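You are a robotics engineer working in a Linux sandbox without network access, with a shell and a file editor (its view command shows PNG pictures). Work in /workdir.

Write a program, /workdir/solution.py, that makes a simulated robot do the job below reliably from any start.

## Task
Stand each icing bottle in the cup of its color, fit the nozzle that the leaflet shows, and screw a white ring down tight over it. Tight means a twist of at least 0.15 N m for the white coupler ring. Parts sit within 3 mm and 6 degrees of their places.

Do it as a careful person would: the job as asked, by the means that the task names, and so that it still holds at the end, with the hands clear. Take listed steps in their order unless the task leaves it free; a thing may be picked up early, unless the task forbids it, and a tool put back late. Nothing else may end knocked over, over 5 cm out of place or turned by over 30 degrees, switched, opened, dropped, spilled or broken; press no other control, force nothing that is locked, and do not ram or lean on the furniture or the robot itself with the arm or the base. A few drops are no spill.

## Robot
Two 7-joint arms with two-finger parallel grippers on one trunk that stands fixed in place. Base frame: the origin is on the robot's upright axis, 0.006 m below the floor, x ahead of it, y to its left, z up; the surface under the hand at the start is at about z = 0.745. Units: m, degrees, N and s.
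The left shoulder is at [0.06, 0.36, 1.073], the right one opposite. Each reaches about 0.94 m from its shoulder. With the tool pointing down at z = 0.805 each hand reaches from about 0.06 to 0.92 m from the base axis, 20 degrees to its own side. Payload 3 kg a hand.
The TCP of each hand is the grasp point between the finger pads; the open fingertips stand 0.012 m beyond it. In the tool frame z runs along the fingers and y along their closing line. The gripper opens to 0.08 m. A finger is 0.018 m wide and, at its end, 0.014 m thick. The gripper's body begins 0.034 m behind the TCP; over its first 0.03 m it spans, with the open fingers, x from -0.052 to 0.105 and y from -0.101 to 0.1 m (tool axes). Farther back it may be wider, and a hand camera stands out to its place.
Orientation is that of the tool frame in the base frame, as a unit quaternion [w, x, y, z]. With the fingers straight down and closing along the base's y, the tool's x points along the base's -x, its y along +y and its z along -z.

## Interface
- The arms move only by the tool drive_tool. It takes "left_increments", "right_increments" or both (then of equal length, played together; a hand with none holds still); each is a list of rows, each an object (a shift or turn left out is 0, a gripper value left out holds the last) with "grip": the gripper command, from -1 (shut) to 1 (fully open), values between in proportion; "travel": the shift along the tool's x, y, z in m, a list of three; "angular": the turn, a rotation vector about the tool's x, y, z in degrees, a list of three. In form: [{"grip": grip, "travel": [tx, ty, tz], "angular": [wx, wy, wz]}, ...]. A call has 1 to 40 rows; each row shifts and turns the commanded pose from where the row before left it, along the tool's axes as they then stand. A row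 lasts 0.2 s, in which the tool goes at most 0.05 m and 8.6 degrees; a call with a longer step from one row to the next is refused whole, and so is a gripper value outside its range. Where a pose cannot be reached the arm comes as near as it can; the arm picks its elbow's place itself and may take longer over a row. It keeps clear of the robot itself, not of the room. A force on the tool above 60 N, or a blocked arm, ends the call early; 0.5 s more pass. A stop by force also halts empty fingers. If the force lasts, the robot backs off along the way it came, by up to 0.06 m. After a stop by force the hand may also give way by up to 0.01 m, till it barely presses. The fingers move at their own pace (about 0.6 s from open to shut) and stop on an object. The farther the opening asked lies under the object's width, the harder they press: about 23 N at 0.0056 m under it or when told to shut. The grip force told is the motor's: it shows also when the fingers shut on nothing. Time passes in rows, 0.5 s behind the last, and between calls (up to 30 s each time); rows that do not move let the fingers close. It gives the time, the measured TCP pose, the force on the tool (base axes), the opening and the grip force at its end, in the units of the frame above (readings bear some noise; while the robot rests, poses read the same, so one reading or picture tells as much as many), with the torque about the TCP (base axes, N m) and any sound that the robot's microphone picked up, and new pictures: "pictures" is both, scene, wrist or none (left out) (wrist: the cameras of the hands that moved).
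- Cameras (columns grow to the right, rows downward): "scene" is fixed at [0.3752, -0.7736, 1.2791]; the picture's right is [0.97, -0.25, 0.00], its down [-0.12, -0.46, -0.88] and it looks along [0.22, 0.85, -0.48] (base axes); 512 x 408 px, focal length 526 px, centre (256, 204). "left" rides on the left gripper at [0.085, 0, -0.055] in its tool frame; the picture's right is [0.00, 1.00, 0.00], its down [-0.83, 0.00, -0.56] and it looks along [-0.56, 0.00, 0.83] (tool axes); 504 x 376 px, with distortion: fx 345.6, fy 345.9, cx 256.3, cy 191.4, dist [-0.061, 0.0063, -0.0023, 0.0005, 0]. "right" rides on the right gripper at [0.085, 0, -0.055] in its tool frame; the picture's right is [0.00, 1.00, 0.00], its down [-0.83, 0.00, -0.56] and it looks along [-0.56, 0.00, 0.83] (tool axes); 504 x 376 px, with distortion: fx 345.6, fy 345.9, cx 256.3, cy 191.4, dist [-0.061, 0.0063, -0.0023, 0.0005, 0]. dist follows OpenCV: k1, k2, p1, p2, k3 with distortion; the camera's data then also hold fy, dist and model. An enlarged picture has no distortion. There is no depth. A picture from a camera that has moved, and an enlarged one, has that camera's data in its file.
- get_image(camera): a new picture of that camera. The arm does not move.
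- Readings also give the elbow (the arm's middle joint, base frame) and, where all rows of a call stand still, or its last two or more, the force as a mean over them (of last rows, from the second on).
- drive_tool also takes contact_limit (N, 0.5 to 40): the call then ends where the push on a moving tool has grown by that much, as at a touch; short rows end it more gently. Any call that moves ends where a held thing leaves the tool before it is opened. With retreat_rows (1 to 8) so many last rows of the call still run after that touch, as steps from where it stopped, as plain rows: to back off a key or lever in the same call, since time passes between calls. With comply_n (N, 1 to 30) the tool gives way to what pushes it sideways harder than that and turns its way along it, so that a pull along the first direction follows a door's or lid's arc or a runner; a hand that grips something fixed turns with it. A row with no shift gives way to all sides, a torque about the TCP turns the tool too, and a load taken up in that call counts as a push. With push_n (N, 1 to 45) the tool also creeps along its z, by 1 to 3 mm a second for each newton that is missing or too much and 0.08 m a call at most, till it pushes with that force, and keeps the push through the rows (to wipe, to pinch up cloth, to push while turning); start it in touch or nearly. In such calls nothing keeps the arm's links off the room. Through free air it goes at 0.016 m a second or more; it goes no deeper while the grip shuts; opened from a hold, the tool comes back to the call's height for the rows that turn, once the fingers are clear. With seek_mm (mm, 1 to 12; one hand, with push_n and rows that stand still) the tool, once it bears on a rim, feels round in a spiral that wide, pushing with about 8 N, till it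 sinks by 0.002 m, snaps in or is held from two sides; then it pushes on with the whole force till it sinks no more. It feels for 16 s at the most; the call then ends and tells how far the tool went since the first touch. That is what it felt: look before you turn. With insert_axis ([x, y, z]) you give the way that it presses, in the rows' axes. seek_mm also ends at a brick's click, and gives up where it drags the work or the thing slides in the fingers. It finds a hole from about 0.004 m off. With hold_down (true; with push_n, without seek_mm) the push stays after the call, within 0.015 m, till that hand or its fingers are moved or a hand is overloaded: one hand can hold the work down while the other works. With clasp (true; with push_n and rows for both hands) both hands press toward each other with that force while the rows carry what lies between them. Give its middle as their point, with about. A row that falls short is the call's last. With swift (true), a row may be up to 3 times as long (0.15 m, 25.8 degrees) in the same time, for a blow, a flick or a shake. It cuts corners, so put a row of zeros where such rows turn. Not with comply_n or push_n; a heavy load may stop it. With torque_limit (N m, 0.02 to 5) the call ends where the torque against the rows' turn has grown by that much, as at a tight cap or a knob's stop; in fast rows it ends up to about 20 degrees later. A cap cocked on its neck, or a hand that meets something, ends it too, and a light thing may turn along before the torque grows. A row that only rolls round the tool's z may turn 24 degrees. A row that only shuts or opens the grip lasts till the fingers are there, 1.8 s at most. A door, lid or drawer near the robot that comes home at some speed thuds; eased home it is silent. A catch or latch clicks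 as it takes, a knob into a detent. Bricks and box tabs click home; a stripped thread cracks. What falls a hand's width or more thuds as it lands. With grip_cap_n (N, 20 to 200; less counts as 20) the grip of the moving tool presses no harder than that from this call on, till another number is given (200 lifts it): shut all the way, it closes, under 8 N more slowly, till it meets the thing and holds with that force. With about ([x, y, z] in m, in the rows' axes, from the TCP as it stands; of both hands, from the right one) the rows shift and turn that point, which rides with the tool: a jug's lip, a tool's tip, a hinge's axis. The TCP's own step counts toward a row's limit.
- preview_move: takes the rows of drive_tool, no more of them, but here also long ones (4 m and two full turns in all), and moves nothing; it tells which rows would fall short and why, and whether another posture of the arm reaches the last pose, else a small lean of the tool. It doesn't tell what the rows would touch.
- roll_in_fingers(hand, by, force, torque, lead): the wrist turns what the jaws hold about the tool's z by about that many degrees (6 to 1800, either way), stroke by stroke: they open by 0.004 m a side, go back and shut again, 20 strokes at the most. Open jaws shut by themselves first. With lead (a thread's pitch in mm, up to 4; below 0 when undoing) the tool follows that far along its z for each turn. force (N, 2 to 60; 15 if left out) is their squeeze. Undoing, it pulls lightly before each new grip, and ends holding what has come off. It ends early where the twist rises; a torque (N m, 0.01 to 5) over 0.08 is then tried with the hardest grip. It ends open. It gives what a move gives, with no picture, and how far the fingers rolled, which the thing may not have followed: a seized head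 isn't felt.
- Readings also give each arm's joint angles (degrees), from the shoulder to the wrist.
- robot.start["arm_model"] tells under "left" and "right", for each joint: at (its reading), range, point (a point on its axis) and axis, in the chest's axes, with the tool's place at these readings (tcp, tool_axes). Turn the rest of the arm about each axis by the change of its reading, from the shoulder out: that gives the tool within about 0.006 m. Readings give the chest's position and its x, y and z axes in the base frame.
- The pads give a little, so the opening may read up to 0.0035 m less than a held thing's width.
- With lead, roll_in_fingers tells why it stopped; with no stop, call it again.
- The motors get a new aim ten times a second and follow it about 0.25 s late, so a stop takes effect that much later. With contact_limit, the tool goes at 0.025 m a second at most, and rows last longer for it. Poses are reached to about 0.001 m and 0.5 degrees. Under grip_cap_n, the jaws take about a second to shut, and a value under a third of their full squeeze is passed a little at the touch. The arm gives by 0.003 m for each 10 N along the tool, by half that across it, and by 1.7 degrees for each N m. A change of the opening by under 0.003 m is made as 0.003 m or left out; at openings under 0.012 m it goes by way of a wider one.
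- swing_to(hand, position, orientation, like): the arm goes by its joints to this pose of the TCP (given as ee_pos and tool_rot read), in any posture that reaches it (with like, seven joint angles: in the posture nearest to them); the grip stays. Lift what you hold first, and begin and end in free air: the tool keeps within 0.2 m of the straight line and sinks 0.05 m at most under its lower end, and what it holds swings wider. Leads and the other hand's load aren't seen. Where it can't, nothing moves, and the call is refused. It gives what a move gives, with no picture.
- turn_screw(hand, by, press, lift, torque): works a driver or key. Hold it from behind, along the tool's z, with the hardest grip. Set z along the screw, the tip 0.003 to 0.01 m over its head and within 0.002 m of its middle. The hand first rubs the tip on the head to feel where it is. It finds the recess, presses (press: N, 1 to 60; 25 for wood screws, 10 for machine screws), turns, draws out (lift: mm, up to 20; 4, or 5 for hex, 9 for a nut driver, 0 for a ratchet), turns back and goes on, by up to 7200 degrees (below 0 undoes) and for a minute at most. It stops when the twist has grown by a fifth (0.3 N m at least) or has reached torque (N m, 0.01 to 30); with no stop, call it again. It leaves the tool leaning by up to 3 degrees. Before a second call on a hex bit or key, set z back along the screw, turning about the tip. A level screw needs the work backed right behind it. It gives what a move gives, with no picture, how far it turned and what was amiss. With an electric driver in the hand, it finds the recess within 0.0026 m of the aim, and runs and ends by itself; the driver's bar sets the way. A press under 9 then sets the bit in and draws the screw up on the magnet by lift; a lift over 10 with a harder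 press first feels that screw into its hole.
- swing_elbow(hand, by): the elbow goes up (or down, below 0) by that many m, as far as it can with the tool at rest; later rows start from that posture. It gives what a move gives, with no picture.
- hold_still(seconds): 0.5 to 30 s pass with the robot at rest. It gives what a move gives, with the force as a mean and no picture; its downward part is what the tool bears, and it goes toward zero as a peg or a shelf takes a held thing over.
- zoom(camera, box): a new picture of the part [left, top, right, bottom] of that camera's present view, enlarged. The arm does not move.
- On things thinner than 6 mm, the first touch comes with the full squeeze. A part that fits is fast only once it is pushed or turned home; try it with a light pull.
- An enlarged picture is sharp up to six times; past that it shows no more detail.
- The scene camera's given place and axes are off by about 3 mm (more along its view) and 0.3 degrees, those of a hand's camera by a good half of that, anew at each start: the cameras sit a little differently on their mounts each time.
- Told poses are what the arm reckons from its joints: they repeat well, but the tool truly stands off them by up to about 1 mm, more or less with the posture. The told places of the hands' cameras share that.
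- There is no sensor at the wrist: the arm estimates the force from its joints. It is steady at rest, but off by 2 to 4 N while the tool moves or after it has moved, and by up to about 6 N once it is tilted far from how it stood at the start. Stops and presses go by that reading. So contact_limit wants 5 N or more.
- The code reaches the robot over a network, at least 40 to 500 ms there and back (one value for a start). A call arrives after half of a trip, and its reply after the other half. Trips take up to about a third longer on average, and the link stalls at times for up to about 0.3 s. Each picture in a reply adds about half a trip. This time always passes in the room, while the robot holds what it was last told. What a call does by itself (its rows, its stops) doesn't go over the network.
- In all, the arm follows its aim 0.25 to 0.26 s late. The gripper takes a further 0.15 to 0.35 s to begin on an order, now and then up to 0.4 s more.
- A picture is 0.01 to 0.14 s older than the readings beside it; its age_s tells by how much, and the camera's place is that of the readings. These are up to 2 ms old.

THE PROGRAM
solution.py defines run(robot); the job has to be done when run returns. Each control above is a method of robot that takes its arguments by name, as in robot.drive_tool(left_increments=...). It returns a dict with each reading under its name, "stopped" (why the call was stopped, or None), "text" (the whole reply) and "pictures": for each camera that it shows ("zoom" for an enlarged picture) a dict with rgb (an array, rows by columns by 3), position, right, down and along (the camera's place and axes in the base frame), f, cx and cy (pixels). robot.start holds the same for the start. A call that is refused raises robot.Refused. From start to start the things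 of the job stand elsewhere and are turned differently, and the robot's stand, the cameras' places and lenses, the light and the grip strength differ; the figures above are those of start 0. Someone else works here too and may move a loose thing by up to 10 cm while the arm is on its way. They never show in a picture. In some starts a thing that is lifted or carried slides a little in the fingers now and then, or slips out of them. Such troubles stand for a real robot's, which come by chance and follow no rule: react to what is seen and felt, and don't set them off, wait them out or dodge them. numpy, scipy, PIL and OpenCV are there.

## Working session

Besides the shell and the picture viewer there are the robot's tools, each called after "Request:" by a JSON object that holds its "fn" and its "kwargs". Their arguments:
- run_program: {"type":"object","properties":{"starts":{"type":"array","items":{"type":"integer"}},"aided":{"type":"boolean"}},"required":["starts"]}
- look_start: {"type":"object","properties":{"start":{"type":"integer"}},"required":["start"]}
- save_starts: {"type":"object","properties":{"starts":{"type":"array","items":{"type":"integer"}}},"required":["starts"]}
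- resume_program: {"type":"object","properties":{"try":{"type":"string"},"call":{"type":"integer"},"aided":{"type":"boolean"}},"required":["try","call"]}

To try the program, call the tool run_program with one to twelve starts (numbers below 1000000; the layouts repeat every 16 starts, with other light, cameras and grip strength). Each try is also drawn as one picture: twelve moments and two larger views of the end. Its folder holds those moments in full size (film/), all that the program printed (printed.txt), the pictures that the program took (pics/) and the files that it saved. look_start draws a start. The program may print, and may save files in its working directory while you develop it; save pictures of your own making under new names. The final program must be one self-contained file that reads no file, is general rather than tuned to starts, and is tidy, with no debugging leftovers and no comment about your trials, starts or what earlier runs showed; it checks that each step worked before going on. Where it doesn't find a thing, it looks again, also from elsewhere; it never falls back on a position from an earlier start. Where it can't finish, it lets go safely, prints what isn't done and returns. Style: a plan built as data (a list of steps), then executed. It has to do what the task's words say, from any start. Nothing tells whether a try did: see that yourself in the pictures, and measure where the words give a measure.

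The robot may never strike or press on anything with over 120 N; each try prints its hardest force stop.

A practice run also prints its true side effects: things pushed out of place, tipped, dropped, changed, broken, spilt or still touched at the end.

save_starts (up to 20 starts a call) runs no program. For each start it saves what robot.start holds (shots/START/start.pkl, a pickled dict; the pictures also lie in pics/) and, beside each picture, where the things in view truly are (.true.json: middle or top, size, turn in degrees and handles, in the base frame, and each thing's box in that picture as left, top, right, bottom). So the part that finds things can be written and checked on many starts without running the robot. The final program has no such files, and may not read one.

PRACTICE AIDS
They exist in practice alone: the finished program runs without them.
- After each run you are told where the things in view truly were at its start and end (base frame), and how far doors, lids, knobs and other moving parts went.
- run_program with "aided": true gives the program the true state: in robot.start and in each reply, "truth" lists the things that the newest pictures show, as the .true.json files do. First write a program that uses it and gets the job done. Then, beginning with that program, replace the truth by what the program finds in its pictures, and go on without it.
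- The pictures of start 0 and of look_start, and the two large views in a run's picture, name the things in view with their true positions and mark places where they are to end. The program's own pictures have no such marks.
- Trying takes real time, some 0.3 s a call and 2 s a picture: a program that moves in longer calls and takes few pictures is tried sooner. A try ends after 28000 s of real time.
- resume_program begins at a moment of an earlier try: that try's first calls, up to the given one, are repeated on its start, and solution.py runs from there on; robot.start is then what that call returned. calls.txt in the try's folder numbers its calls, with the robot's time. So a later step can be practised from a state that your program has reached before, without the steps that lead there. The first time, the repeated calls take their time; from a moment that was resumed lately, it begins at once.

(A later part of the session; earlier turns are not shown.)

```bash
cd /workdir; cat src/30_scene.py src/40_arm.py
```

```text
# --------------------------------------------------------------------------- scene

PLATE = 4 * MM     # nominal heights over the table: the caddy's plate,
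BOARD = 10 * MM    # the peg board
PEG = 18 * MM      # and its pegs
# The share of its outline that the pictures have to show before a part is believed.
SURE = {'bottle': 0.5, 'ring': 0.5, 'nozzle': 0.43}
LIKELY = {'bottle': 0.38, 'ring': 0.42, 'nozzle': 0.33, 'cup': 0.4}


class Setback(Exception):
    """Something did not go as planned; the step has to look and try again."""
    tries = 0  # how many more of the step's tries it uses up


class Unseen(Setback):
    """There is no good view of something."""


class DeadEnd(Setback):
    """A setback that trying again will hardly mend."""
    tries = 5


def sheet(origin, first, second, step):
    """Points that fill the parallelogram spanned by two vectors."""
    shares = lattice(spaced(0, 1, step / norm(first)), spaced(0, 1, step / norm(second)))
    return origin + shares @ np.array([first, second])


def biggest_patch(mask):
    labels, count = ndimage.label(mask)
    return mask & (labels == 1 + np.argmax(np.bincount(labels.ravel(), minlength=count + 2)[1:]))


class Leaflet:
    """The leaflet on its stand.  Its frame has x to the reader's right and y up the page."""
    SLOPE = 55
    ASPECT = 0.77

    def __init__(self, foot):
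        """Place it by the straight run among points that may belong to its lower edge."""
        if len(foot) < 50:
            raise Setback('the leaflet is not in sight')
        frames = [turn(Z, heading - 90) for heading in np.arange(-45, 45, 0.5)]
        depths = [np.sort(foot @ frame[:, 1]) for frame in frames]
        votes = np.array([np.searchsorted(d, d + 8 * MM) - np.arange(len(d)) for d in depths])
        best, first = np.unravel_index(votes.argmax(), votes.shape)
        across, back, up = (foot @ frames[best]).T
        left, right = np.percentile(across[abs(back - depths[best][first] - 4 * MM) < 6 * MM], [1, 99])
        self.frame = Pose(frames[best] @ [(left + right) / 2, depths[best][first], up[0]],
                          frames[best] @ turn(X, self.SLOPE))
        self.width = right - left + 0.012
        self.height = self.ASPECT * self.width

    def bulk(self):
        """Points that fill the room taken by the leaflet and its stand."""
        width = self.width + 0.01
        face = self.frame.world(sheet(-width / 2 * X, width * X, (self.height + 0.015) * Y, 12 * MM))
        return np.concatenate([face - share * (face - self.frame.pos) * Z for share in (0, 0.4, 0.75)])

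    def hides(self, points, eye):
        points, eye = self.frame.local(points), self.frame.local(eye)
        depth = np.minimum(points[..., 2:], 0)
        x, y, _ = np.moveaxis(points + (eye - points) * depth / (depth - eye[2]), -1, 0)
        return (points[..., 2] < -MM) & (abs(x) < self.width / 2) & (y > 0) & (y < self.height)

    @property
    def last_picture(self):
        """The middle of the picture of the finished set."""
        return self.frame.world(0.23 * self.height * Y)

    def read(self, view):
        """Which nozzle the finished set shows on the bottle of each colour."""
        step = self.width / 400
        page = lattice(np.arange(60, -61, -1), np.arange(-80, 81), [0])[:, [1, 0, 2]] * step
        page = (self.last_picture + page @ self.frame.rot.T).reshape(121, 161, 3)
        if view.sees(page).mean() < 0.9:
            raise Unseen('the leaflet is partly out of sight')
        rgb = sample(view.rgb, view.project(page))
        tints = chroma(rgb) - chroma(np.median(rgb, (0, 1)))
        bodies = []
        for icing in ICINGS:
            share = tints / PALETTE[icing]
            body = biggest_patch(ndimage.binary_opening((abs(share) > 0.6) & (abs(np.angle(share)) < 0.45),
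                                                        iterations=3))
            if body.sum() < 100:
                raise Unseen(f'the leaflet shows no {icing} bottle')
            bodies.append(np.argwhere(body))
        above = []
        for body in bodies:
            width = np.ptp(body[:, 1])
            row, column = round(body[:, 0].min() - 0.6 * width), round(body[:, 1].mean())
            above.append(tints[max(row - 3, 0):max(row + 4, 1), column - 2:column + 3].mean())
        readings = sorted((sum(abs(PALETTE[name] - tint) ** 2 for name, tint in zip(names, above)), names)
                          for names in itertools.permutations(NOZZLES))
        if readings[1][0] - readings[0][0] < 0.3:
            raise Unseen('the nozzles on the leaflet cannot be told apart')
        return dict(zip(ICINGS, readings[0][1]))


class Scene:
    """What is known of the table and of all that stands on it."""

    def __init__(self, views):
        self.parts, self.cups = [], {}
        self.last_seen = {}  # where each missing part was
        self.phantoms = []   # what seemed to be a part until it was looked at closely
        self.find_level(views)
        self.find_caddy(views)
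        self.map_table(views)
        self.fixed = cKDTree(np.concatenate(self.fixtures))

    # Things that stay where they are

    def find_level(self, views):
        """The table's height and the size of the set, from the bottles and rings on it."""
        search = Search(views, [], np.array([0.6, 0, 0.745]))
        spots = lattice(spaced(0.3, 0.9, 3 * MM), spaced(-0.65, 0.5, 3 * MM))
        levels = 0.742 + np.array([-0.012, -0.004, 0.004, 0.012])
        found = [refine(refine(thing, views, ANY_SIZE), views, ANY_SIZE) for shape in (RING, BOTTLE)
                 for thing in search.best(shape, 1.0, spots, levels, STANDING, 3)]
        found = [thing for thing in found if thing.match > SURE[thing.kind]]
        if len(found) < 3:
            raise Setback('too few bottles and rings are in sight')
        heights = np.array([thing.pose.pos[2] for thing in found])
        self.table = heights[abs(heights - np.sort(heights)[1]) < 3 * MM].mean()
        self.scale = np.median([thing.scale for thing in found])

    def find_caddy(self, views):
        floor = self.table + PLATE * self.scale
        search = Search(views, [], np.array([0.6, 0, floor]))
        spots = lattice(spaced(0.35, 0.85, 2.5 * MM), spaced(-0.5, 0.45, 2.5 * MM))
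        found = [refine(cup, views, LEVEL) for cup in search.best(CUP, self.scale, spots, [floor], STANDING, 8)]
        rows = [(a, b, c) for a, b, c in itertools.permutations(found, 3)
                if 0.065 < norm(a.middle - b.middle) < 0.12 and norm(a.middle + c.middle - 2 * b.middle) < 0.008]
        if not rows:
            raise Setback('the caddy is not in sight')
        row = max(rows, key=lambda cups: sum(cup.match for cup in cups))
        tints = [tint_of(cup, views, row) for cup in row]
        names = min(itertools.permutations(ICINGS),
                    key=lambda names: sum(abs(PALETTE[n] - tint) ** 2 for n, tint in zip(names, tints)))
        self.cups = {name: replace(cup, colour=name) for name, cup in zip(names, row)}
        along = unit(row[2].middle - row[0].middle)
        length, width = 0.3 * self.scale * along, 0.09 * self.scale * np.cross(Z, along)
        self.fixtures = [sheet(row[1].pose.pos - (length + width) / 2, length, width, 4 * MM)]

    def map_table(self, views):
        """The table's extent, the leaflet and the peg board, from where the table's colour shows."""
        xs, ys = np.arange(0.2, 1.2, 4 * MM), np.arange(-0.9, 0.8, 4 * MM)
        cells = lattice(xs, ys, [self.table]).reshape(len(xs), len(ys), 3)
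        middle = (abs(cells[..., 0] - 0.55) < 0.2) & (abs(cells[..., 1] + 0.05) < 0.45)
        bare, white = np.zeros(middle.shape, bool), np.zeros(middle.shape)
        for view in views:
            seen, rgb = view.sees(cells), sample(cv2.GaussianBlur(view.rgb, (0, 0), 1), view.project(cells))
            table = np.median(rgb[seen & middle], 0)
            alike = abs(chroma(rgb) - chroma(table)) < 0.16
            pale = ~alike & (abs(chroma(rgb) - PALETTE['white']) < 0.25) & (rgb[..., 0] > 1.4 * table[0])
            bare |= seen & alike & (rgb.sum(-1) > 0.5 * table.sum())
            white += seen * np.where(pale, 1, -1)
        top = biggest_patch(ndimage.binary_opening(bare, iterations=3))
        hull = cv2.convexHull(np.argwhere(top)[:, ::-1])[:, 0]
        inside = cv2.fillConvexPoly(np.uint8(top), hull, 1) > 0
        behind = cells[..., 0] > min(cup.middle[0] for cup in self.cups.values()) + 0.05
        footprint = biggest_patch(ndimage.binary_opening(inside & ~bare & behind, iterations=9))
        foot = ndimage.binary_dilation(footprint, iterations=30) & (white > 0) & np.roll(bare, 2, 0)
        self.leaflet = Leaflet(cells[foot & inside])
        self.fixtures.append(self.leaflet.bulk())
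        for view in views:
            view.leaflet = self.leaflet
        inside &= ~self.leaflet.hides(cells, 100 * Z)
        self.spots = cells[ndimage.binary_erosion(inside, iterations=3)][:, :2]
        self.place_board(cells, inside & (white > 0), views)
        corners = cells[hull[:, 1], hull[:, 0]]
        for a, b in zip(corners, np.roll(corners, 1, 0)):
            if abs(b - a)[0] > abs(b - a)[1] or a[0] > 0.7:  # all sides but the near one may have a wall
                self.fixtures.append(sheet(a, b - a, 0.45 * Z, 15 * MM))

    def place_board(self, cells, white, views):
        half = np.array([100, 30, 0])
        corners = half * np.array([(1, 1, 0), (-1, 1, 0), (-1, -1, 0), (1, -1, 0)])
        rim = Wire(list(zip(corners, np.roll(corners, 1, 0))))
        offsets = (cells[:61, :61] - cells[30, 30]) / self.scale / MM
        guesses = []
        for heading in range(0, 180, 4):
            stamp = (abs(offsets @ turn(Z, heading)) <= half).all(-1)
            filled = cv2.filter2D(np.float32(white), -1, stamp / stamp.sum())
            centre = cells.reshape(-1, 3)[filled.argmax()] + 14 * MM * Z
            guesses.append(Thing(rim, self.scale, Pose(centre, turn(Z, heading)), match=filled.max()))
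        board = max(guesses, key=lambda guess: guess.match)
        self.board = board.middle
        if board.match < 0.5:
            return
        board = refine(board, views, (20, 20, 5, 0, 0, 10, 0), spans=(8, 5, 3, 2, 1))
        length, width = (board.pose.rot * 2 * half * MM * self.scale).T[:2]
        top = sheet(board.middle - (length + width) / 2, length, width, 4 * MM)
        peg = np.concatenate([Solid.circle(r * MM, PEG * self.scale, 3 * MM)[0] for r in (4, 8)])
        self.fixtures += [top, top[::3] - 6 * MM * Z]
        self.fixtures += [peg + [*(board.middle + share * length)[:2], self.table] for share in (-0.32, 0, 0.32)]

    # Loose parts

    def things(self, without=()):
        return [thing for thing in [*self.cups.values(), *self.parts] if thing not in without]

    def of_kind(self, kind):
        return [part for part in self.parts if part.kind == kind]

    def missing(self, kind):
        """The colours of the parts of this kind whose place is not known."""
        known = [part.colour for part in self.of_kind(kind)]
        return ['white'] * (3 - len(known)) if kind == 'ring' else [c for c in SHAPES[kind] if c not in known]

    def confirm(self, guess, views, others):
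        """Fit a guessed part and name its colour; its match is 0 if it cannot be there."""
        shapes = SHAPES[guess.kind]
        others = [o for o in others if norm(o.middle - guess.middle) < 0.15]
        part = refine(guess, views, ANY_POSE, others, (2.5, 1.6, 1.0))
        tint = tint_of(part, views, others)
        colour = nearest_colour(tint, shapes)
        part = refine(replace(part, shape=shapes[colour], colour=colour), views, ANY_POSE, others, (1.2, 0.7))
        if part.tilt < 10:
            straight = refine(part.placed(part.middle, np.eye(3)), views, UPRIGHT, others, (1.2, 0.7))
            if straight.match > 0.93 * part.match:
                part = straight
        skin = part.skin[::3]
        sunk = part.bottom < self.table - 5 * MM or any(
            (o.contains(skin + 3 * MM * Z, 2 * MM) & o.contains(skin - 3 * MM * Z, 2 * MM)).mean() > 0.04 for o in others)
        props = np.concatenate([self.fixed_near(part.middle, 0.07)] + [o.skin for o in others])
        afloat = part.bottom > self.table + 5 * MM and cKDTree(props).query(skin)[0].min() > 5 * MM
        if sunk or afloat or abs(tint - PALETTE[colour]) > 0.3 + 0.3 * abs(PALETTE[colour]):
            part.match = 0.0
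        return part

    def seek(self, kind, views, spots, levels, axes):
        """Likely poses of a part of this kind, the best first."""
        others = self.things()
        search = Search(views, [o for o in others if o.shape is not CUP], np.append(spots.mean(0), levels[0]))
        shape = next(iter(SHAPES[kind].values()))
        found = [self.confirm(guess, [view for view in views if view.sees(guess.middle)], others)
                 for guess in search.best(shape, self.scale, spots, levels, axes, 12)]
        return sorted(found, key=lambda part: -part.match)

    def discover(self, views, closely=True):
        """Seek the missing parts: standing first, then on the bottles, lying and, in close views, leaning."""
        def in_sight(spots, level):
            return spots[sum(view.sees(np.insert(spots, 2, level, 1)) for view in views) > 1]

        def on_bottles():
            around = lattice(*[spaced(-10 * MM, 10 * MM, 2.5 * MM)] * 2)
            return np.concatenate([around[:0]] + [part.middle[:2] + around for part in self.of_kind('bottle')])

        low, high = np.array([0, PLATE, BOARD]), spaced(66 * MM, 96 * MM, 3 * MM)
        rounds = [(False, low, dict.fromkeys(SHAPES, STANDING), SURE),
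                  (True, high, dict.fromkeys(('ring', 'nozzle'), directions(0, 15, 30)), SURE),
                  (False, low, RESTING, SURE),
                  (False, np.array([0, 5, 11, 20]) * MM, dict.fromkeys(SHAPES, ANY_AXIS), LIKELY)]
        for raised, levels, axes, least in rounds if closely else rounds[:-1]:
            levels = self.table + self.scale * levels
            for kind in filter(self.missing, axes):
                spots = in_sight(on_bottles() if raised else self.spots, levels[0] + 0.01)
                for part in self.seek(kind, views, spots, levels, axes[kind]) if len(spots) else ():
                    apart = all(norm(part.middle - other.middle) > 0.02 for other in self.of_kind(kind))
                    refuted = any(other.kind == kind and norm(part.middle - other.middle) < 0.01
                                  and part.match < other.match + 0.1 for other in self.phantoms)
                    if part.match > least[kind] and apart and not refuted and part.colour in self.missing(kind):
                        self.parts.append(part)

    def showing(self, thing, views):
        """The views that show enough of a thing to judge it by."""
        others = [other for other in self.things([thing]) if norm(other.middle - thing.middle) < 0.15]
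        return [view for view in views if view.sees(thing.skin[::10]).mean() > 0.85
                and norm(view.eye - thing.middle) < 0.5
                and len(visible_outline(thing, view, others)[0]) > 0.3 * len(visible_outline(thing, view, [])[0])]

    def update(self, views):
        """Correct what these views show anew, forget what is gone, and seek what is missing."""
        for thing in self.things():
            showing = self.showing(thing, views)
            if len(showing) < 2:
                continue
            if thing.shape is CUP:
                seen = refine(thing, showing, LEVEL, self.things([thing]), (1.6, 1.0, 0.7))
            else:
                seen = self.confirm(thing, showing, self.things([thing]))
            if seen.match > LIKELY[thing.kind] and seen.colour == thing.colour:
                thing.pose, thing.match = seen.pose, seen.match
            elif thing in self.parts:
                self.lose(thing)
        self.discover(views)

    def lose(self, part):
        self.parts = [other for other in self.parts if other is not part]
        self.last_seen[str(part)] = part.middle

    def fixed_near(self, point, radius):
        return self.fixed.data[self.fixed.query_ball_point(point, radius)]


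# ---------------------------------------------------------------------------- arms

Posture = namedtuple('Posture', 'wrist elbow stretch bend twist')
BRISK, GENTLE = 48 * MM, 3 * MM  # the length of a row


class Arm:
    """One arm with its gripper and its camera."""
    UPPER_ARM, FOREARM, WRIST, HAND = 0.3266, 0.3928, 0.088, 0.207
    FOREARM_CRANK = 12
    RESTING_JOINTS = [0, -48, 0, 149, 0, 80, 0]

    def __init__(self, robot, side):
        self.robot, self.side = robot, side
        self.sign = 1 if side == 'left' else -1
        self.note(robot.start)
        self.shoulder = np.add(robot.start['chest position'], robot.start['arm_model'][side]['point'][0])
        self.rest = Pose(self.shoulder + [0.3, -0.02 * self.sign, 0.08], DOWN)
        self.calibrate(View(self.picture()))

    def calibrate(self, view):
        """Find how the camera sits on its mount, from where it shows the fingers."""
        self.camera = self.tool.inverse() @ Pose(view.eye, view.axes)
        edges = Gripper(self.opening).finger_edges()
        fingers = max((refine(Thing(edges, 1, self.tool.shifted(seed * MM)), [view], UPRIGHT, spans=(1.5, 0.8, 0.3))
                       for seed in lattice([-2, 2], [-2, 2], [-4, 0, 4])), key=lambda fit: fit.match)
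        self.mount = -self.tool.local(fingers.pose.pos) * (fingers.match > 0.55)

    # Readings

    def note(self, reply):
        w, x, y, z = reply[self.side + '_tool_rot']
        self.tool = Pose(np.array(reply[self.side + '_ee_pos']), Rotation.from_quat([x, y, z, w]).as_matrix())
        self.force = np.array(reply[self.side + '_contact_force'])
        self.torque = np.array(reply[self.side + '_ft_torque'])
        self.opening = reply[self.side + '_gripper_width']
        self.elbow = np.array(reply[self.side + '_elbow'])
        return reply['stopped']

    def picture(self):
        return self.robot.get_image(camera=self.side)['pictures'][self.side]

    def look(self, leaflet=None):
        shift = self.tool.rot @ self.mount
        view = View(self.picture(), shift, Gripper(self.opening).finger_corners(self.tool), leaflet)
        self.tool = Pose(view.eye - shift, view.axes) @ self.camera.inverse()
        return view

    # Reach

    def posture(self, tool):
        """How the arm stands with its elbow in the plane of the shoulder and the tool's axis."""
        flange = tool.pos - self.HAND * tool.axis - self.shoulder
        outward = unit(flange - flange @ tool.axis * tool.axis)
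        wrist = flange - self.WRIST * outward
        a, b, c = self.UPPER_ARM, self.FOREARM, norm(wrist)
        at_shoulder, at_wrist = np.degrees(np.arccos(np.clip(
            [(a * a + c * c - b * b) / (2 * a * c), (b * b + c * c - a * a) / (2 * b * c)], -1, 1)))
        elbow = turn(np.cross(tool.axis, outward), at_shoulder) @ wrist * a / c
        return Posture(self.shoulder + wrist, self.shoulder + elbow, c,
                       angle(wrist, tool.axis) - at_wrist - self.FOREARM_CRANK,
                       wrap(angle_about(outward, -tool.rot[:, 0], tool.axis) - 45 * self.sign))

    def strain(self, tool):
        """Near 0 for an easy pose, more toward the arm's limits and infinite beyond them."""
        _, _, stretch, bend, twist = self.posture(tool)
        from_other_hand = norm(tool.pos[:2] - self.rest.pos[:2] * [1, -1])
        slack = np.array([(0.695 - stretch) / 0.04, (stretch - 0.21) / 0.06, (bend + 15) / 30,
                          (150 - abs(twist)) / 40, (from_other_hand - 0.22) / 0.1])
        return np.inf if slack.min() < 0 else np.sum(np.maximum(1 - slack, 0) ** 2)

    def upright(self, point, twist=0):
        """The tool straight down at a point, its wrist so far from the middle of its range."""
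        return Pose(point, DOWN @ turn(Z, twist - self.posture(Pose(point, DOWN)).twist))

    def way(self, start, goal, step=BRISK):
        """Poses from start to goal that roll the wrist the way its range allows."""
        tip = Rotation.from_matrix(swing(start.axis, goal.axis))
        twist = self.posture(goal).twist - self.posture(start).twist
        roll = twist + wrap(angle_about(tip.apply(start.rot[:, 0]), goal.rot[:, 0], goal.axis) - twist)
        count = int(max(norm(goal.pos - start.pos) / step, np.hypot(np.degrees(tip.magnitude()), roll) / 8.4)) + 1
        return [Pose(start.pos + share * (goal.pos - start.pos),
                     Rotation.from_rotvec(share * tip.as_rotvec()).as_matrix() @ start.rot @ turn(Z, share * roll))
                for share in np.linspace(0, 1, count + 1)]

    # Motion

    def drive(self, rows, **options):
        """Play the rows; tells why they were stopped, if they were."""
        for first in range(0, len(rows), 40):
            increments = {self.side + '_increments': rows[first:first + 40]}
            stopped = self.note(self.robot.drive_tool(**increments, **options))
            if stopped:
                return stopped
        return None

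    def glide(self, goal, step=BRISK, **options):
        poses = self.way(self.tool, goal, step)
        return self.drive([{'travel': a.local(b.pos).tolist(),
                            'angular': Rotation.from_matrix(a.rot.T @ b.rot).as_rotvec(degrees=True).tolist()}
                           for a, b in zip(poses, poses[1:])], **options)

    def move(self, goal, step=BRISK):
        """Go to a pose through free air."""
        stopped = self.glide(goal, step)
        if stopped:
            raise Setback(stopped)

    def settle(self, goal, within=0.5 * MM):
        """Let the arm come to rest, and take out what its last move left over."""
        for _ in range(3):
            self.wait(0.7)
            if norm(self.tool.pos - goal.pos) < within and angle(self.tool.axis, goal.axis) < 1:
                break
            self.move(goal)
        if norm(self.tool.pos - goal.pos) > within + 3 * MM or angle(self.tool.rot.T, goal.rot.T).max() > 4:
            raise Setback(f'the {self.side} arm fell short of a pose')

    def feel(self, goal, step=GENTLE, force=7):
        """Go toward a pose; tells whether something was touched on the way."""
        return bool(self.glide(goal, step, contact_limit=force))

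    def shift(self, by, rows):
        """Shift the pose that the motors aim at, wherever the tool is held up."""
        return self.drive([{'travel': (by @ self.tool.rot / rows).tolist()}] * rows)

    def roll(self, degrees, step):
        rows = int(abs(degrees) / step) + 1
        return self.drive([{'angular': [0, 0, degrees / rows]}] * rows)

    def grip(self, opening):
        self.drive([{'grip': float(np.clip(opening / 0.04 - 1, -1, 1))}], grip_cap_n=20)

    def wait(self, seconds):
        self.note(self.robot.hold_still(seconds=seconds))

    def raise_elbow(self):
        """Bring the elbow back up if it has wandered."""
        sag = self.posture(self.tool).elbow[2] - self.elbow[2]
        if sag > 0.012:
            with suppress(self.robot.Refused):
                self.note(self.robot.swing_elbow(hand=self.side, by=float(sag)))
```

```bash
cd /workdir; cat src/45_planner.py
```

```text
# ------------------------------------------------------------------------ planning

PAD = 7 * MM     # where the pads bear on a part, beyond the tool's centre point
HOVER = 55 * MM  # how far back along its axis the tool begins and ends a grasp
HEADINGS = range(0, 360, 15)
LEAN = 60        # the most that the tool leans
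DETOUR = 3       # the cost of going by way of the table
PITCHES = {way * pitch for way in (1, -1)
           for pitch in (0, 12, 24, 35, 42, 48, 54, 60, 70, 85, 100, 120, 126, 132, 140, 150, 179)}
RISES = {'bottle': (0, 4), 'nozzle': (0, 5, 12, 18), 'ring': (0, -3, 4, -7)}  # mm above the usual grasp

# A way to hold a part where it is or is to be: the tool's pose, and the opening to come and go with.
Hold = namedtuple('Hold', 'cost arm part tool opening')


def grasp_of(part, pitch, rise):
    """The tool's pose in a part's frame, pitched about the line on which the fingers close."""
    usual = {'bottle': part.shape.height * part.scale + 3 * MM - PALM - PAD, 'ring': 11 * MM, 'nozzle': 0}
    corner = (FINGERTIP - PAD) * np.cos(np.radians(pitch)) + 9 * MM * abs(np.sin(np.radians(pitch)))
    rot = turn(Y, pitch) @ DOWN
    return Pose((max(usual[part.kind], corner + 2.7 * MM) + rise) * Z - PAD * rot[:, 2], rot)


def width_at(part, tool):
    """How thick a part is between the fingertips."""
    lowest = part.nominal(tool.world(FINGERTIP * Z + 9 * MM * np.array([X, -X])))[:, 2].min()
    return 2 * part.scale * part.shape.radius_at(max(lowest, 3 * MM))


class Room:
    """Finds routes and viewpoints that keep clear of all that the scene holds now."""

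    def __init__(self, scene, without=()):
        self.scene, self.things = scene, scene.things(without)
        self.points = np.float32(np.concatenate([scene.fixed.data] + [thing.skin for thing in self.things]))
        self.tree = cKDTree(self.points)

    def distances(self, points):
        return np.minimum(self.tree.query(points, distance_upper_bound=0.1)[0], points[:, 2] - self.scene.table)

    def crowding(self, arm, gripper, tool):
        """Near 0 with room all round the hand, more near things and infinite where it would touch."""
        least = np.where(gripper.is_finger, 1 * MM, 2.5 * MM)
        over_table = gripper.lows(tool) - self.scene.table - least
        if over_table.min() < 0 or self.distances(np.array(arm.posture(tool)[:2])).min() < 0.08:
            return np.inf
        slack = np.append(gripper.gaps(tool, self.points) - least, over_table[~gripper.is_finger].min())
        return np.inf if slack.min() < 0 else np.sum(np.maximum(1 - slack / (10 * MM), 0) ** 2)

    def screened(self, point, eye):
        """The share of the sight lines to around a point that other things block."""
        points = point + lattice(*[(-8 * MM, 8 * MM)] * 3)
        screens = [thing for thing in self.things if 0.02 < norm((thing.middle - point)[:2]) < 0.2]
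        return np.any([screen.hides(points, eye) for screen in screens + [self.scene.leaflet]], 0).mean()

    def route(self, arm, goal, load=None):
        """Up, across and down, no higher than needed.  load is a held part's skin in the tool's frame."""
        gripper, table = Gripper(arm.opening), self.scene.table

        def clear(tool):
            return (gripper.gaps(tool, self.points).min() >= AMPLE and gripper.lows(tool).min() > table + AMPLE
                    and (load is None or self.distances(tool.world(load)).min() > AMPLE))

        for height in table + np.arange(0.12 if load is None else 0.04, 0.4, 0.015):
            start, end = (pose.shifted(max(height - pose.pos[2], 0) * Z) for pose in (arm.tool, goal))
            if clear(end) and all(map(clear, arm.way(start, end, AMPLE))):
                break
        return [corner for corner, other in ((start, arm.tool), (end, goal))
                if norm(corner.pos - other.pos) > 3 * MM] + [goal]

    def viewpoints(self, arm, point, distance, count, headings):
        """Tool poses from which the camera sees a point well, each from another side."""
        gripper, options = Gripper(0.08), []
        for heading, (slope, farther) in itertools.product(headings, lattice((56, 44, 68, 34), (0, 0.04, 0.1))):
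            rot = turn(Z, heading) @ turn(Y, slope - 56) @ DOWN
            tool = Pose(point - rot @ arm.camera.world((distance + farther) * Z), rot)
            cost = arm.strain(tool) + abs(slope - 56) / 40 + 8 * farther
            if cost < np.inf and gripper.lows(tool).min() > self.scene.table + 0.1:
                options.append((cost + abs(arm.posture(tool).twist - arm.posture(arm.tool).twist) / 400, heading, tool))
        chosen = {}
        for blocked, apart in itertools.product((0.1, 0.5, 1.1), (280 / count, 100, 50)):
            for _, heading, tool in sorted(options, key=lambda option: option[0]):
                if (len(chosen) < count and all(abs(wrap(heading - other)) > apart for other in chosen)
                        and self.crowding(arm, gripper, tool) == 0
                        and self.screened(point, tool.world(arm.camera.pos)) < blocked):
                    chosen[heading] = tool
        return list(chosen.values())


class Transfer(Room):
    """Chooses how to take a part and put it on its seat, or else on the table on the way to a target."""

    def __init__(self, scene, arms, part, seat, target):
        super().__init__(scene, [part])
        self.arms, self.part, self.seat, self.target = arms, part, seat, target
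        self.spots = {}

    def best_hold(self, arm, parts, grasp):
        """The best among several poses of one part to hold it in, or None."""
        best = None
        for part in parts:
            tool = part.pose @ grasp
            way = [tool.shifted(-share * HOVER * tool.axis) for share in (0, 0.2, 0.5, 1)]
            cost = max(arm.strain(way[0]), arm.strain(way[-1]))
            cost += abs(arm.posture(tool).twist - arm.posture(arm.tool).twist) / 400
            if cost >= (best.cost if best else np.inf):
                continue
            for margin in (13 * MM, 8 * MM, 4.5 * MM):
                gripper = Gripper(min(width_at(part, tool) + 2 * margin, 0.08))
                total = cost + self.crowding(arm, gripper, tool) + (13 - margin / MM) ** 2 / 80
                if total < (best.cost if best else np.inf):
                    total += 2 * self.screened(part.middle, way[-1].world(arm.camera.pos))
                if total < (best.cost if best else np.inf) \
                        and all(self.crowding(arm, gripper, pose) < np.inf for pose in way[1:]):
                    best = Hold(total, arm, part, tool, gripper.opening)
        return best

    def free_spots(self, arm):
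        """Bare places on the table within easy reach, from which one hand can go on to the target."""
        spots = np.insert(self.scene.spots[::37], 2, self.scene.table + 0.02, 1)
        tall = np.concatenate([self.points[self.points[:, 2] > self.scene.table + 0.045, :2]]
                              + [cup.skin[:, :2] for cup in self.scene.cups.values()])
        spots = spots[(spots[:, 0] > self.scene.spots[:, 0].min() + 0.12)
                      & (cKDTree(self.points[::3, :2]).query(spots[:, :2])[0] > 0.05)
                      & (cKDTree(tall[::3]).query(spots[:, :2])[0] > 0.075)]
        nearest = min(self.arms, key=lambda hand: norm(hand.shoulder - self.target))
        onward = arm if arm.strain(arm.upright(self.target)) < 0.7 else nearest
        costs = [sum(hand.strain(hand.upright(spot)) for hand in {arm, onward})
                 + 2 * norm(spot - self.part.middle) + norm(spot - self.target) for spot in spots]
        chosen = []
        for index in np.argsort(costs):
            if len(chosen) < 8 and costs[index] < np.inf and all(norm(spots[index] - spot) > 0.06 for spot in chosen):
                chosen.append(spots[index])
        return chosen

    def setting_down(self, arm, grasp):
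        """How to set the part down from this grasp, or None.  On the table it is to stand, or
        to lean so little that it falls on its foot, or at least to lie no worse than before."""
        part, pitch = self.part, angle_about(-Z, grasp.axis, Y)
        if self.seat and abs(pitch) < 10:
            hold = self.best_hold(arm, [part.placed(self.seat.middle, turn(Z, h)) for h in HEADINGS], grasp)
            if hold:
                return hold
        if arm not in self.spots:
            self.spots[arm] = self.free_spots(arm)
        for tilt, spot in itertools.product((0, 10, 18, 90, 180), self.spots[arm]):
            if tilt < part.tilt + 30 and abs(abs(pitch) - tilt) <= LEAN:
                rot = turn(Y, -np.copysign(tilt, pitch))
                middle = np.append(spot[:2], self.scene.table + part.scale * part.shape.droop(rot[:, 2]))
                hold = self.best_hold(arm, [part.placed(middle, turn(Z, h) @ rot) for h in HEADINGS], grasp)
                if hold:
                    return hold._replace(cost=hold.cost + DETOUR + tilt / 15)
        return None

    def picking_up(self):
        """How to take the part so that it can be set down well, or None."""
        part, (x, y, _) = self.part, self.part.pose.axis
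        frame = turn(Z, np.degrees(np.arctan2(y, x))) @ turn(Y, part.tilt)
        poses = [part.placed(part.middle, frame @ turn(Z, heading)) for heading in HEADINGS]
        options = sorted((abs(pitch) / 30 + abs(rise) / 6, pitch, rise) for pitch in PITCHES
                         for rise in RISES[part.kind] if abs(abs(pitch) - part.tilt) <= LEAN)
        best = None
        for (cost, pitch, rise), arm in itertools.product(options, self.arms):
            budget = (best.cost if best else np.inf) - cost
            least = DETOUR if pitch or not self.seat else 0
            grasp = grasp_of(part, pitch, rise * MM)
            start = least < budget and self.best_hold(arm, poses, grasp)
            end = start and start.cost + least < budget and self.setting_down(arm, grasp)
            if end and start.cost + end.cost < budget:
                best = start._replace(cost=cost + start.cost + end.cost)
        return best
```

```bash
cd /workdir; cat src/50_job.py; cat dev/tail.py; cat dev/show.sh
```

```text
# ------------------------------------------------------------------------ handling

ENTRY = {'bottle': 20 * MM, 'nozzle': 10 * MM, 'ring': 45 * MM}  # how deep each part goes onto its seat
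IN_FINGERS = (0, 1, 10, 0, 0, 0, 5)  # what one camera can tell of a held part, in the tool's axes


class Handler:
    """Looks at things and moves them, with one hand at a time while the other one rests."""

    def __init__(self, robot):
        self.arms = [Arm(robot, side) for side in ('left', 'right')]
        self.arm = self.arms[0]  # the one at work
        self.held = None         # the part in its fingers, posed in the tool's frame
        self.first_sight = None  # and how it looked when it was taken
        self.scene = None
        self.surveys = 0

    def use(self, arm):
        for other in self.arms:
            if other is not arm:
                self.park(other)
        self.arm = arm

    def park(self, arm):
        if norm(arm.tool.pos - arm.rest.pos) > 0.02:
            for pose in Room(self.scene).route(arm, arm.rest) if self.scene else [arm.rest]:
                arm.move(pose)
            arm.raise_elbow()

    def travel(self, goal):
        self.arm.raise_elbow()
        for pose in Room(self.scene).route(self.arm, goal, self.held.skin[::8] if self.held else None):
            self.arm.move(pose)

    # Looking

    def survey(self):
        """Look over the whole table, from other places each time."""
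        forward, aside, height = ((0, 0, 1.06), (0.07, -0.06, 1.03), (-0.04, -0.03, 1.0))[self.surveys % 3]
        self.surveys += 1
        views = []
        for arm, ys in zip(self.arms, ((0.32, 0.18, 0.02), (-0.5, -0.32, -0.14))):
            self.use(arm)
            stops = [(0.62, y, 12) for y in ys] + [(0.46, y, 22) for y in ys[::-1]]
            for x, y, lean in stops:
                rot = turn(X, 8 if y > 0.3 else 0) @ turn(Y, lean) @ DOWN
                (self.travel if self.scene else arm.move)(Pose(np.array([x + forward, y + aside, height]), rot))
                if arm.opening < 0.07:
                    arm.grip(0.08)
                views.append(arm.look(self.scene and self.scene.leaflet))
        self.scene = self.scene or Scene(views)
        self.scene.discover(views, closely=False)

    def views_of(self, point, distance, count, headings=range(0, 360, 30), arms=None):
        room = Room(self.scene)
        for arm in arms or sorted(self.arms, key=lambda a: norm(a.shoulder - point) - 0.1 * (a is self.arm)):
            poses = room.viewpoints(arm, point, distance, count, headings)
            if len(poses) >= min(count, 2):
                self.use(arm)
                return [self.travel(pose) or arm.look(self.scene.leaflet) for pose in poses]
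        raise Unseen('no camera can get a view of the place')

    def inspect(self, point, arms=None):
        self.scene.update(self.views_of(point, 0.18, 2, arms=arms))

    def search(self, kind, colour):
        """Look for a missing part: around where it was last, all over the table, and where it may hide."""
        scene, count = self.scene, self.scene.missing(kind).count(colour)
        foot = scene.leaflet.frame.world(np.outer([-0.45, 0, 0.45], scene.leaflet.width * X))
        nooks = [cup.middle for cup in scene.cups.values()] + [scene.board, *foot]
        for place in [scene.last_seen.pop(f'{colour} {kind}', None), None, *nooks, None]:
            with suppress(Unseen):
                if place is None:
                    self.survey()
                else:
                    scene.update(self.views_of(np.append(place[:2], scene.table + 0.02), 0.3, 3))
                if scene.missing(kind).count(colour) < count:
                    part = [part for part in scene.of_kind(kind) if part.colour == colour][-1]
                    self.inspect(part.middle)
                    if part in scene.parts:
                        return
                    scene.phantoms.append(part)
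        raise DeadEnd(f'the {colour} {kind} is nowhere to be seen')

    # Taking and setting down

    def pick_up(self, part, seat, target):
        hold = Transfer(self.scene, self.arms, part, seat, target).picking_up()
        if not hold:
            raise DeadEnd(f'there is no room to take the {part}')
        self.use(hold.arm)
        arm, back = hold.arm, -HOVER * hold.tool.axis
        self.travel(hold.tool.shifted(back))
        arm.grip(hold.opening)
        view = arm.look(self.scene.leaflet)
        seen = refine(part, [view], LEVEL, self.scene.things([part]))
        if self.scene.showing(part, [view]) and (seen.match < 0.3 or norm(seen.middle - part.middle) > 5 * MM):
            raise Setback(f'the {part} is no longer where it was')
        arm.settle(hold.tool.shifted(back), 1 * MM)
        arm.feel(hold.tool, 5 * MM, 9)
        if norm(arm.tool.pos - hold.tool.pos) > 4 * MM:
            raise Setback(f'something is in the way of the {part}')
        arm.settle(hold.tool, 1 * MM)
        arm.grip(0)
        if not -5 * MM < arm.opening - width_at(part, hold.tool) < 6 * MM:
            arm.grip(hold.opening)
            raise Setback(f'the fingers missed the {part}')
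        self.scene.parts.remove(part)
        in_hand = arm.tool.inverse() @ hold.part.pose
        self.held = replace(part, pose=Pose(in_hand.pos * (X + Z), hold.tool.rot.T @ hold.part.pose.rot))
        self.first_sight = self.sight_of(self.held, arm.look(self.scene.leaflet))

    def carried(self):
        """The held part, where it is now."""
        return replace(self.held, pose=self.arm.tool @ self.held.pose)

    def sight_of(self, held, view):
        """How far out along the fingers, and how big, a held part looks."""
        tool = self.arm.tool
        seen = refine(replace(held, pose=tool @ held.pose), [view], IN_FINGERS, axes=tool.rot)
        return replace(seen, pose=tool.inverse() @ seen.pose)

    def has_slid(self, view):
        before, now = self.first_sight, self.sight_of(self.first_sight, view)
        return (abs(now.scale / before.scale - 1) > 0.03 or norm(now.middle - before.middle) > 1.5 * MM
                or now.match < 0.6 * before.match)

    def set_down(self, seat, support, target):
        """Put the held part on its seat, or on the table if it cannot go there as it is held,
        and look at the result."""
        arm = self.arm
        for _ in range(4):
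            hold = Transfer(self.scene, self.arms, self.carried(), seat, target).setting_down(
                arm, self.held.pose.inverse())
            if not hold:
                raise Setback(f'there is no room to set the {self.held} down')
            tool, seating = hold.tool, seat and norm(hold.part.middle - seat.middle) < MM
            entry = ENTRY[seat.kind] * seat.scale if seating else 0
            self.travel(tool.shifted((entry + AMPLE + 2 * MM) * Z))
            if seating:
                seat, view = None, arm.look(self.scene.leaflet)
                seen = refine(support, [view], LEVEL, self.scene.things([support]) + [self.carried()])
                if self.has_slid(view) or seen.match < 0.25 or norm(seen.middle - support.middle) > 5 * MM:
                    continue
                tool = tool.shifted((seen.middle - support.middle) / 2)
            short = self.lower(tool, min(entry, 20 * MM))
            if short < (4 * MM if seating else 15 * MM):
                self.let_go(hold.opening)
                self.inspect(hold.part.middle, sorted(self.arms, key=lambda other: other is not arm))
                return
        raise Setback(f'the {self.held} does not go down')

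    def lower(self, tool, entry):
        """Lower the held part till it bears on something; tells how far short of the pose that was."""
        arm, near = self.arm, tool.shifted((entry + 4 * MM) * Z)
        arm.move(tool.shifted((arm.tool.pos - tool.pos) * Z))
        if not arm.feel(near, 5 * MM, 8):
            arm.settle(near)
            arm.feel(tool.shifted(-8 * MM * Z))
        self.check_held()
        return arm.tool.pos[2] - tool.pos[2]

    def check_held(self):
        if self.held and self.arm.opening < 8 * MM:
            part, self.held = self.carried(), None
            self.scene.lose(part)
            raise Setback(f'the {part} slipped out of the fingers')

    def let_go(self, opening):
        self.scene.parts.append(self.carried())
        self.held = None
        self.arm.grip(opening)
        self.arm.move(self.arm.tool.shifted(-HOVER * self.arm.tool.axis), 20 * MM)

    def recover(self):
        """After a setback: end up with an empty hand."""
        self.arm.wait(0.5)
        self.check_held()
        if self.held:
            try:
                self.set_down(None, None, self.arm.tool.pos)
            finally:
                self.check_held()
                if self.held:
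                    self.arm.feel(self.arm.tool.shifted((self.scene.table - self.arm.tool.pos[2]) * Z), 5 * MM)
                    self.let_go(self.arm.opening + 15 * MM)


# ------------------------------------------------------------------------ screwing

THREAD = 3 * MM   # nominal pitch
TIGHT = 0.15      # N m


class Press:
    """Bears down with the fingertips.  The arm gives, so its aim lies deeper than the tool."""
    GIVE, GIVE_ACROSS, CREEP = 0.52 * MM, 0.2 * MM, 0.13 * MM  # for each newton

    def __init__(self, arm):
        self.arm, self.offset = arm, np.zeros(3)

    def __enter__(self):
        self.above, self.idle = self.arm.tool, self.arm.force
        if not self.arm.feel(self.above.shifted(-18 * MM * Z), 2 * MM, 6):
            raise Setback('the fingertips found no ring')
        return self

    def bear(self, newtons):
        arm = self.arm
        for _ in range(9):
            force = arm.force - self.idle
            more = np.clip(newtons - force[2], -14, 14)
            if abs(more) < 2.5 and norm(force[:2]) < 5:
                return
            across = (self.CREEP * more * unit((arm.shoulder - arm.tool.pos) * (X + Y))
                      + self.GIVE_ACROSS * force + 0.3 * (self.above.pos - arm.tool.pos))
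            by = across * (X + Y) - self.GIVE * more * Z
            self.offset += by
            self.check(arm.shift(by, 2))

    def turn(self, degrees, step):
        """Turn; tells how far the fingertips sank."""
        before = self.arm.tool.pos[2]
        self.check(self.arm.roll(degrees, step))
        return before - self.arm.tool.pos[2]

    def check(self, stopped):
        if stopped:
            self.offset = np.zeros(3)
            raise Setback(stopped)

    def __exit__(self, *failure):
        self.arm.shift(-self.offset, 3)
        self.arm.shift(5 * MM * Z, 1)


# ------------------------------------------------------------------------- the job

SEATS = {'nozzle': 77 * MM, 'ring': 75 * MM}  # nominal heights over the bottle's base, as first put on
RING_RUN = 8 * MM                             # how far a ring screws down from there
PLAY = {'bottle': 4 * MM, 'nozzle': 3.5 * MM, 'ring': 2.5 * MM}


class Job(Handler):
    """The steps of the job, and the tests of whether they are done."""

    def __init__(self, robot):
        super().__init__(robot)
        self.nozzle_for = {}
        self.tightened = set()

    def read_leaflet(self):
        leaflet = self.scene.leaflet
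        facing = angle_about(-Y, leaflet.frame.rot[:, 0], Z)
        for distance, askew in ((0.26, 0), (0.34, 20), (0.3, -20)):
            with suppress(Unseen):
                self.nozzle_for = leaflet.read(*self.views_of(leaflet.last_picture, distance, 1, [facing + askew]))
                return
        raise Setback('the leaflet could not be read')

    def colour_of(self, kind, icing):
        return {'bottle': icing, 'nozzle': self.nozzle_for.get(icing), 'ring': 'white'}[kind]

    def candidates(self, kind, icing):
        return [part for part in self.scene.of_kind(kind) if part.colour == self.colour_of(kind, icing)]

    def support(self, kind, icing):
        return self.scene.cups[icing] if kind == 'bottle' else self.seated('bottle', icing)

    def seated(self, kind, icing):
        """The part of this kind that sits in its place at this cup, if any."""
        support = self.scene and self.support(kind, icing)
        for part in self.candidates(kind, icing) if support else ():
            off = part.pose.pos - support.station(SEATS.get(kind, 0))
            lowest = -4 * MM - (kind == 'ring') * RING_RUN * part.scale
            if norm(off[:2]) < PLAY[kind] and lowest < off[2] < 3.5 * MM and part.tilt < 6:
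                return part
        return None

    def in_the_way(self):
        """Loose nozzles and rings that a bottle yet to come would stand on or wall in."""
        empty = [cup for icing, cup in self.scene.cups.items() if not self.seated('bottle', icing)] if self.scene else []
        return [part for cup in empty for part in self.scene.parts if part.kind != 'bottle'
                and norm(part.middle - cup.middle) < 0.07]

    def clear_caddy(self):
        part = self.in_the_way()[0]
        self.inspect(part.middle)
        if part in self.in_the_way():
            self.pick_up(part, None, part.middle)
            self.set_down(None, None, part.middle)

    def fit(self, kind, icing):
        """Bring a part onto its seat, or one stage nearer to it."""
        support = self.support(kind, icing)
        taken = [self.seated(kind, other) for other in ICINGS]
        loose = [part for part in self.candidates(kind, icing) if part not in taken]
        if not loose:
            self.search(kind, self.colour_of(kind, icing))
            return
        part = min(loose, key=lambda part: norm((part.middle - support.middle)[:2]))
        self.inspect(part.middle)
        if part in self.scene.parts and self.support(kind, icing) and not self.seated(kind, icing):
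            self.tightened.discard(icing)
            seat = replace(part, pose=Pose(support.station(SEATS.get(kind, 0)), np.eye(3)))
            self.pick_up(part, seat, seat.middle)
            self.set_down(seat, support, seat.middle)

    def tighten(self, icing):
        """Turn the ring with the fingertips on its top.  Their push keeps the bottle from
        spinning in its cup, so the last, hard turn is made under a firm one."""
        place = self.seated('ring', icing).middle
        arm = min(self.arms, key=lambda a: a.strain(a.upright(place)) + norm(a.shoulder - place) - 0.1 * (a is self.arm))
        if arm is not self.arm:
            self.inspect(place, [arm])
        ring = self.seated('ring', icing)
        if not ring:
            raise Setback('the ring is not on its thread')
        spot = np.append(self.seated('bottle', icing).middle[:2], ring.station(RING.height)[2] + FINGERTIP + 6 * MM)
        self.travel(arm.upright(spot + HOVER * Z, -145))
        arm.grip(32.5 * MM * ring.scale)
        arm.settle(arm.upright(spot + HOVER * Z, -145), 1 * MM)
        arm.feel(arm.upright(spot, -145), 5 * MM)
        for _ in range(6):
            arm.settle(arm.upright(spot, -145))
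            with Press(arm) as press:
                press.bear(15)
                sunk = press.turn(290, 15)
            spot[2] = arm.tool.pos[2]
            arm.roll(-290, 24)
            if sunk < 0.6 * THREAD * ring.scale * 290 / 360:
                break
        arm.settle(arm.upright(spot, -145))
        idle = arm.torque[2]
        with Press(arm) as press:
            for newtons in (35, 50):
                press.bear(newtons)
                press.turn(60, 6)
                twist = arm.torque[2]
                if twist - idle > 2 * TIGHT:
                    break
        twist -= (idle + arm.torque[2]) / 2
        arm.grip(0.05)
        arm.move(arm.tool.shifted(HOVER * Z), 20 * MM)
        self.inspect(place, [arm])
        ring, bottle = self.seated('ring', icing), self.seated('bottle', icing)
        if not ring or ring.pose.pos[2] > bottle.station(SEATS['ring'] - RING_RUN)[2] + 2 * MM:
            raise Setback('the ring did not go down its thread')
        print(f'the ring on the {icing} bottle took {twist:.2f} N m')
        self.tightened.add(icing)

    def is_tight(self, icing):
        return icing in self.tightened


Step = namedtuple('Step', 'name action done needs tries')


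def make_plan(job):
    """The steps in their order; each names the steps that have to be done before it."""
    plan = [Step('look over the table', job.survey, lambda: job.scene, (), 3),
            Step('read the leaflet', job.read_leaflet, lambda: job.nozzle_for, ('look over the table',), 2),
            Step('clear the caddy', job.clear_caddy, lambda: not job.in_the_way(), ('look over the table',), 12)]
    bottle = {icing: f'stand the {icing} bottle in its cup' for icing in ICINGS}
    nozzle = {icing: f'fit the nozzle on the {icing} bottle' for icing in ICINGS}
    ring = {icing: f'put a ring on the {icing} bottle' for icing in ICINGS}

    def fitting(name, kind, icing, *needs):
        return Step(name[icing], partial(job.fit, kind, icing), partial(job.seated, kind, icing), needs, 14)

    plan += [fitting(bottle, 'bottle', icing, 'look over the table') for icing in ICINGS]
    plan += [fitting(nozzle, 'nozzle', icing, bottle[icing], 'read the leaflet') for icing in ICINGS]
    for icing in ICINGS:
        plan += [fitting(ring, 'ring', icing, nozzle[icing]),
                 Step(f'screw the ring on the {icing} bottle tight', partial(job.tighten, icing),
                      partial(job.is_tight, icing), (nozzle[icing], ring[icing]), 3)]
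    return plan


def run(robot):
    """Work at the first step that is open and can be taken, till there is none."""
    job = Job(robot)
    plan, tries = make_plan(job), Counter()

    def attempt(name, action):
        try:
            action()
            return True
        except (Setback, robot.Refused) as setback:
            print(f'{name}: {setback}')
            return False

    while True:
        undone = [step.name for step in plan if not step.done()]
        step = next((step for step in plan if step.name in undone and tries[step.name] < step.tries
                     and not any(need in undone for need in step.needs)), None)
        if not step:
            break
        tries[step.name] += 1
        if not attempt(step.name, step.action):
            attempt('recover', job.recover)
    for arm in job.arms:
        attempt('clear the hands', partial(job.park, arm))
    print('Not done: ' + '; '.join(undone) if undone else 'All done.')


# ---- development logging
import time as _time, pickle as _pickle, traceback as _tb
np.set_printoptions(precision=4, suppress=True, linewidth=200)
_LOG = open('log.txt', 'w'); _S = {'clock': 0, 'n': 0, 'pics': 0, 'truth': []}
def _log(*a): print('%4d %6.1f %5.0f' % (_S['n'], _S['clock'], _time.process_time()), *a, file=_LOG, flush=True)
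def _mm(v): return (np.array(v) * 1e3).round(1)
class _Robot:
    def __init__(s, r):
        s._r = r; s.Refused = r.Refused; s.start = dict(r.start)
        if 'arm_model' not in s.start:
            s.start = dict(r.hold_still(seconds=0.5)); s.start['arm_model'] = {'left': {'point': [[0.06, 0.36, 0]]}, 'right': {'point': [[0.06, -0.36, 0]]}}
    def __getattr__(s, name):
        def f(**k):
            if _S['pics'] > 220: raise RuntimeError('too many pictures')
            r = getattr(s._r, name)(**k); _S['n'] += 1; _S['clock'] = r.get('clock', _S['clock'])
            if name == 'get_image':
                _S['pics'] += 1; _S['truth'] = r.get('truth', []); _S['pic'] = r['pictures'][k['camera']]; _log('    pic', _S['pics'])
            elif 'left_ee_pos' in r:
                h = k.get('hand') or ('left' if 'left_increments' in k else 'right' if 'right_increments' in k else _S.get('h', 'left')); _S['h'] = h
                extra = ' | '.join(x for x in r['text'].split('\n') if x and not x.startswith(('left_', 'right_', 'chest', 'clock', 'left joints allow', 'right joints allow')))
                _log('    ' + name[:5], h[0], len(k.get(h + '_increments', [])), 'cl' * ('contact_limit' in k), r[h + '_ee_pos'], 'F', r[h + '_contact_force'], 'Tz', r[h + '_ft_torque'][2], 'w', r[h + '_gripper_width'], 'j', [int(j) for j in r[h + '_joint angles']], 'ey %.2f' % r[h + '_elbow'][1], ('!! ' + extra[:160]) if extra else '')
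            return r
        return f
def _desc(t):
    s = '%s %s t%.0f m%.2f' % (t, _mm(t.middle), t.tilt, t.match)
    c = [x for x in _S['truth'] if x['name'].split()[0] == t.colour and x['name'].split()[-1] == t.kind]
    if c:
        x = min(c, key=lambda x: norm(t.middle - x['centre'])); s += ' err%s/%s' % (_mm(t.middle - x['centre']), x.get('tilt'))
    return s
def _wrap(cls, name, before=None, after=None):
    g = getattr(cls, name)
    def f(s, *a, **k):
        b = before(s, *a, **k) if before else None
        r = g(s, *a, **k)
        if after: after(s, r, b, *a, **k)
        return r
    setattr(cls, name, f)
for _n in ('survey', 'read_leaflet', 'clear_caddy', 'fit', 'tighten', 'recover', 'search'):
    _wrap(Job, _n, lambda s, *a, n=_n: _log('==', n, *a))
def _look(s, v, b, *a): v.src = (_S['pic'], s.tool.rot @ s.mount, Gripper(s.opening).finger_corners(s.tool)); v.num = _S['pics']
_wrap(Arm, 'look', None, _look)
def _dump(tag, views, **k): _pickle.dump(dict(views=[v.src for v in views], **k), open('%s%03d.pkl' % (tag, views[-1].num), 'wb'))
def _pk(t): return (t.kind, t.colour, t.scale, tuple(t.pose), t.match)
def _sc(s): return dict(table=s.table, scale=s.scale, parts=[_pk(t) for t in s.parts], cups=[_pk(t) for t in s.cups.values()])
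def _upd0(s, views): _dump('upd', views, **_sc(s)); return {t: t.pose for t in s.things()}
def _upd1(s, r, old, views):
    for t in old:
        if t not in s.things(): _log('  LOST', _desc(t))
    for t in s.things():
        if t not in old: _log('  NEW', _desc(t))
        elif t.pose is not old[t]: _log('  seen', _desc(t), 'd', _mm(t.pose.pos - old[t].pos))
_wrap(Scene, 'update', _upd0, _upd1)
_wrap(Scene, '__init__', lambda s, v: _dump('sur', v), lambda s, r, b, v: _pickle.dump(dict(fixed=s.fixed.data, spots=s.spots, leaflet=(tuple(s.leaflet.frame), s.leaflet.width, s.leaflet.height)), open('scene.pkl', 'wb')))
_wrap(Job, 'survey', None, lambda s, *a: [_log('  table %.4f scale %.3f' % (s.scene.table, s.scene.scale), [_mm(x.mount) for x in s.arms])] + [_log('  has', _desc(t)) for t in s.scene.things()])
_wrap(Leaflet, 'read', lambda s, v: _dump('leaf', [v]), lambda s, r, *a: _log('  leaflet', r))
def _hold(h): return h and '%s cost %.2f pitch %.0f lean %.0f twist %.0f open %.0f at %s tilt %.0f' % (h.arm.side, h.cost, angle(-h.tool.axis, h.part.pose.axis), angle(-h.tool.axis, Z), h.arm.posture(h.tool).twist, h.opening * 1e3, _mm(h.tool.pos), h.part.tilt)
def _pu0(s): _S['pu'] = 1
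def _pu1(s, r, b): _S['pu'] = 0; _log('  PICK', _hold(r))
_wrap(Transfer, 'picking_up', _pu0, _pu1)
_wrap(Transfer, 'setting_down', None, lambda s, r, *a: _S.get('pu') or _log('  PUT', _hold(r)))
def _true(s):
    t = s.carried(); c = [x for x in _S['truth'] if x['name'].split()[0] == t.colour and x['name'].split()[-1] == t.kind]
    if not c: return ''
    x = min(c, key=lambda x: norm(t.middle - x['centre'])); return 'true off %s tilt %s' % (_mm((x['centre'] - t.middle) @ s.arm.tool.rot), x.get('tilt'))
def _cg0(s, h, v): _dump('hand', [v], held=_pk(s.held), tool=tuple(s.arm.tool), truth=_S['truth'], **_sc(s.scene))
_wrap(Job, 'sight_of', _cg0, lambda s, r, b, h, v: _log('  inhand0' if h is s.held else '  inhand1', r, 'm%.2f' % r.match, 'd', _mm(r.middle - h.middle)[1:], 'size %.3f' % (r.scale / h.scale), _true(s)))
_wrap(Job, 'has_slid', None, lambda s, r, *a: r and _log('  SLID'))
_wrap(Job, 'lower', lambda s, *a: s.arm.tool, lambda s, r, b, tool, e: _log('  lower', _mm(r), 'aim', _mm(tool.pos - b.pos)[:2], 'end', _mm(s.arm.tool.pos - tool.pos)))
_wrap(Press, 'turn', None, lambda s, r, *a: _log('  turn sunk', _mm(r), 'z', _mm(s.arm.tool.pos[2]), 'F', s.arm.force - s.idle, 'off', _mm(s.arm.tool.pos - s.above.pos)[:2]))
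_wrap(Setback, '__init__', lambda s, *a: _log('  SETBACK', *a))
_run = run
def run(robot):
    try:
        _run(_Robot(robot))
    except Exception:
        _log(_tb.format_exc()); raise
    finally:
        _log('== end')
#!/bin/bash
# condensed log
grep -v '  drive\|  pic\|  has\|  hold_\|  swing' /workdir/runs/$1/log.txt | grep -v "${2:-zzzz}" | cut -c1-${3:-150} | sed 's/  */ /g'
```

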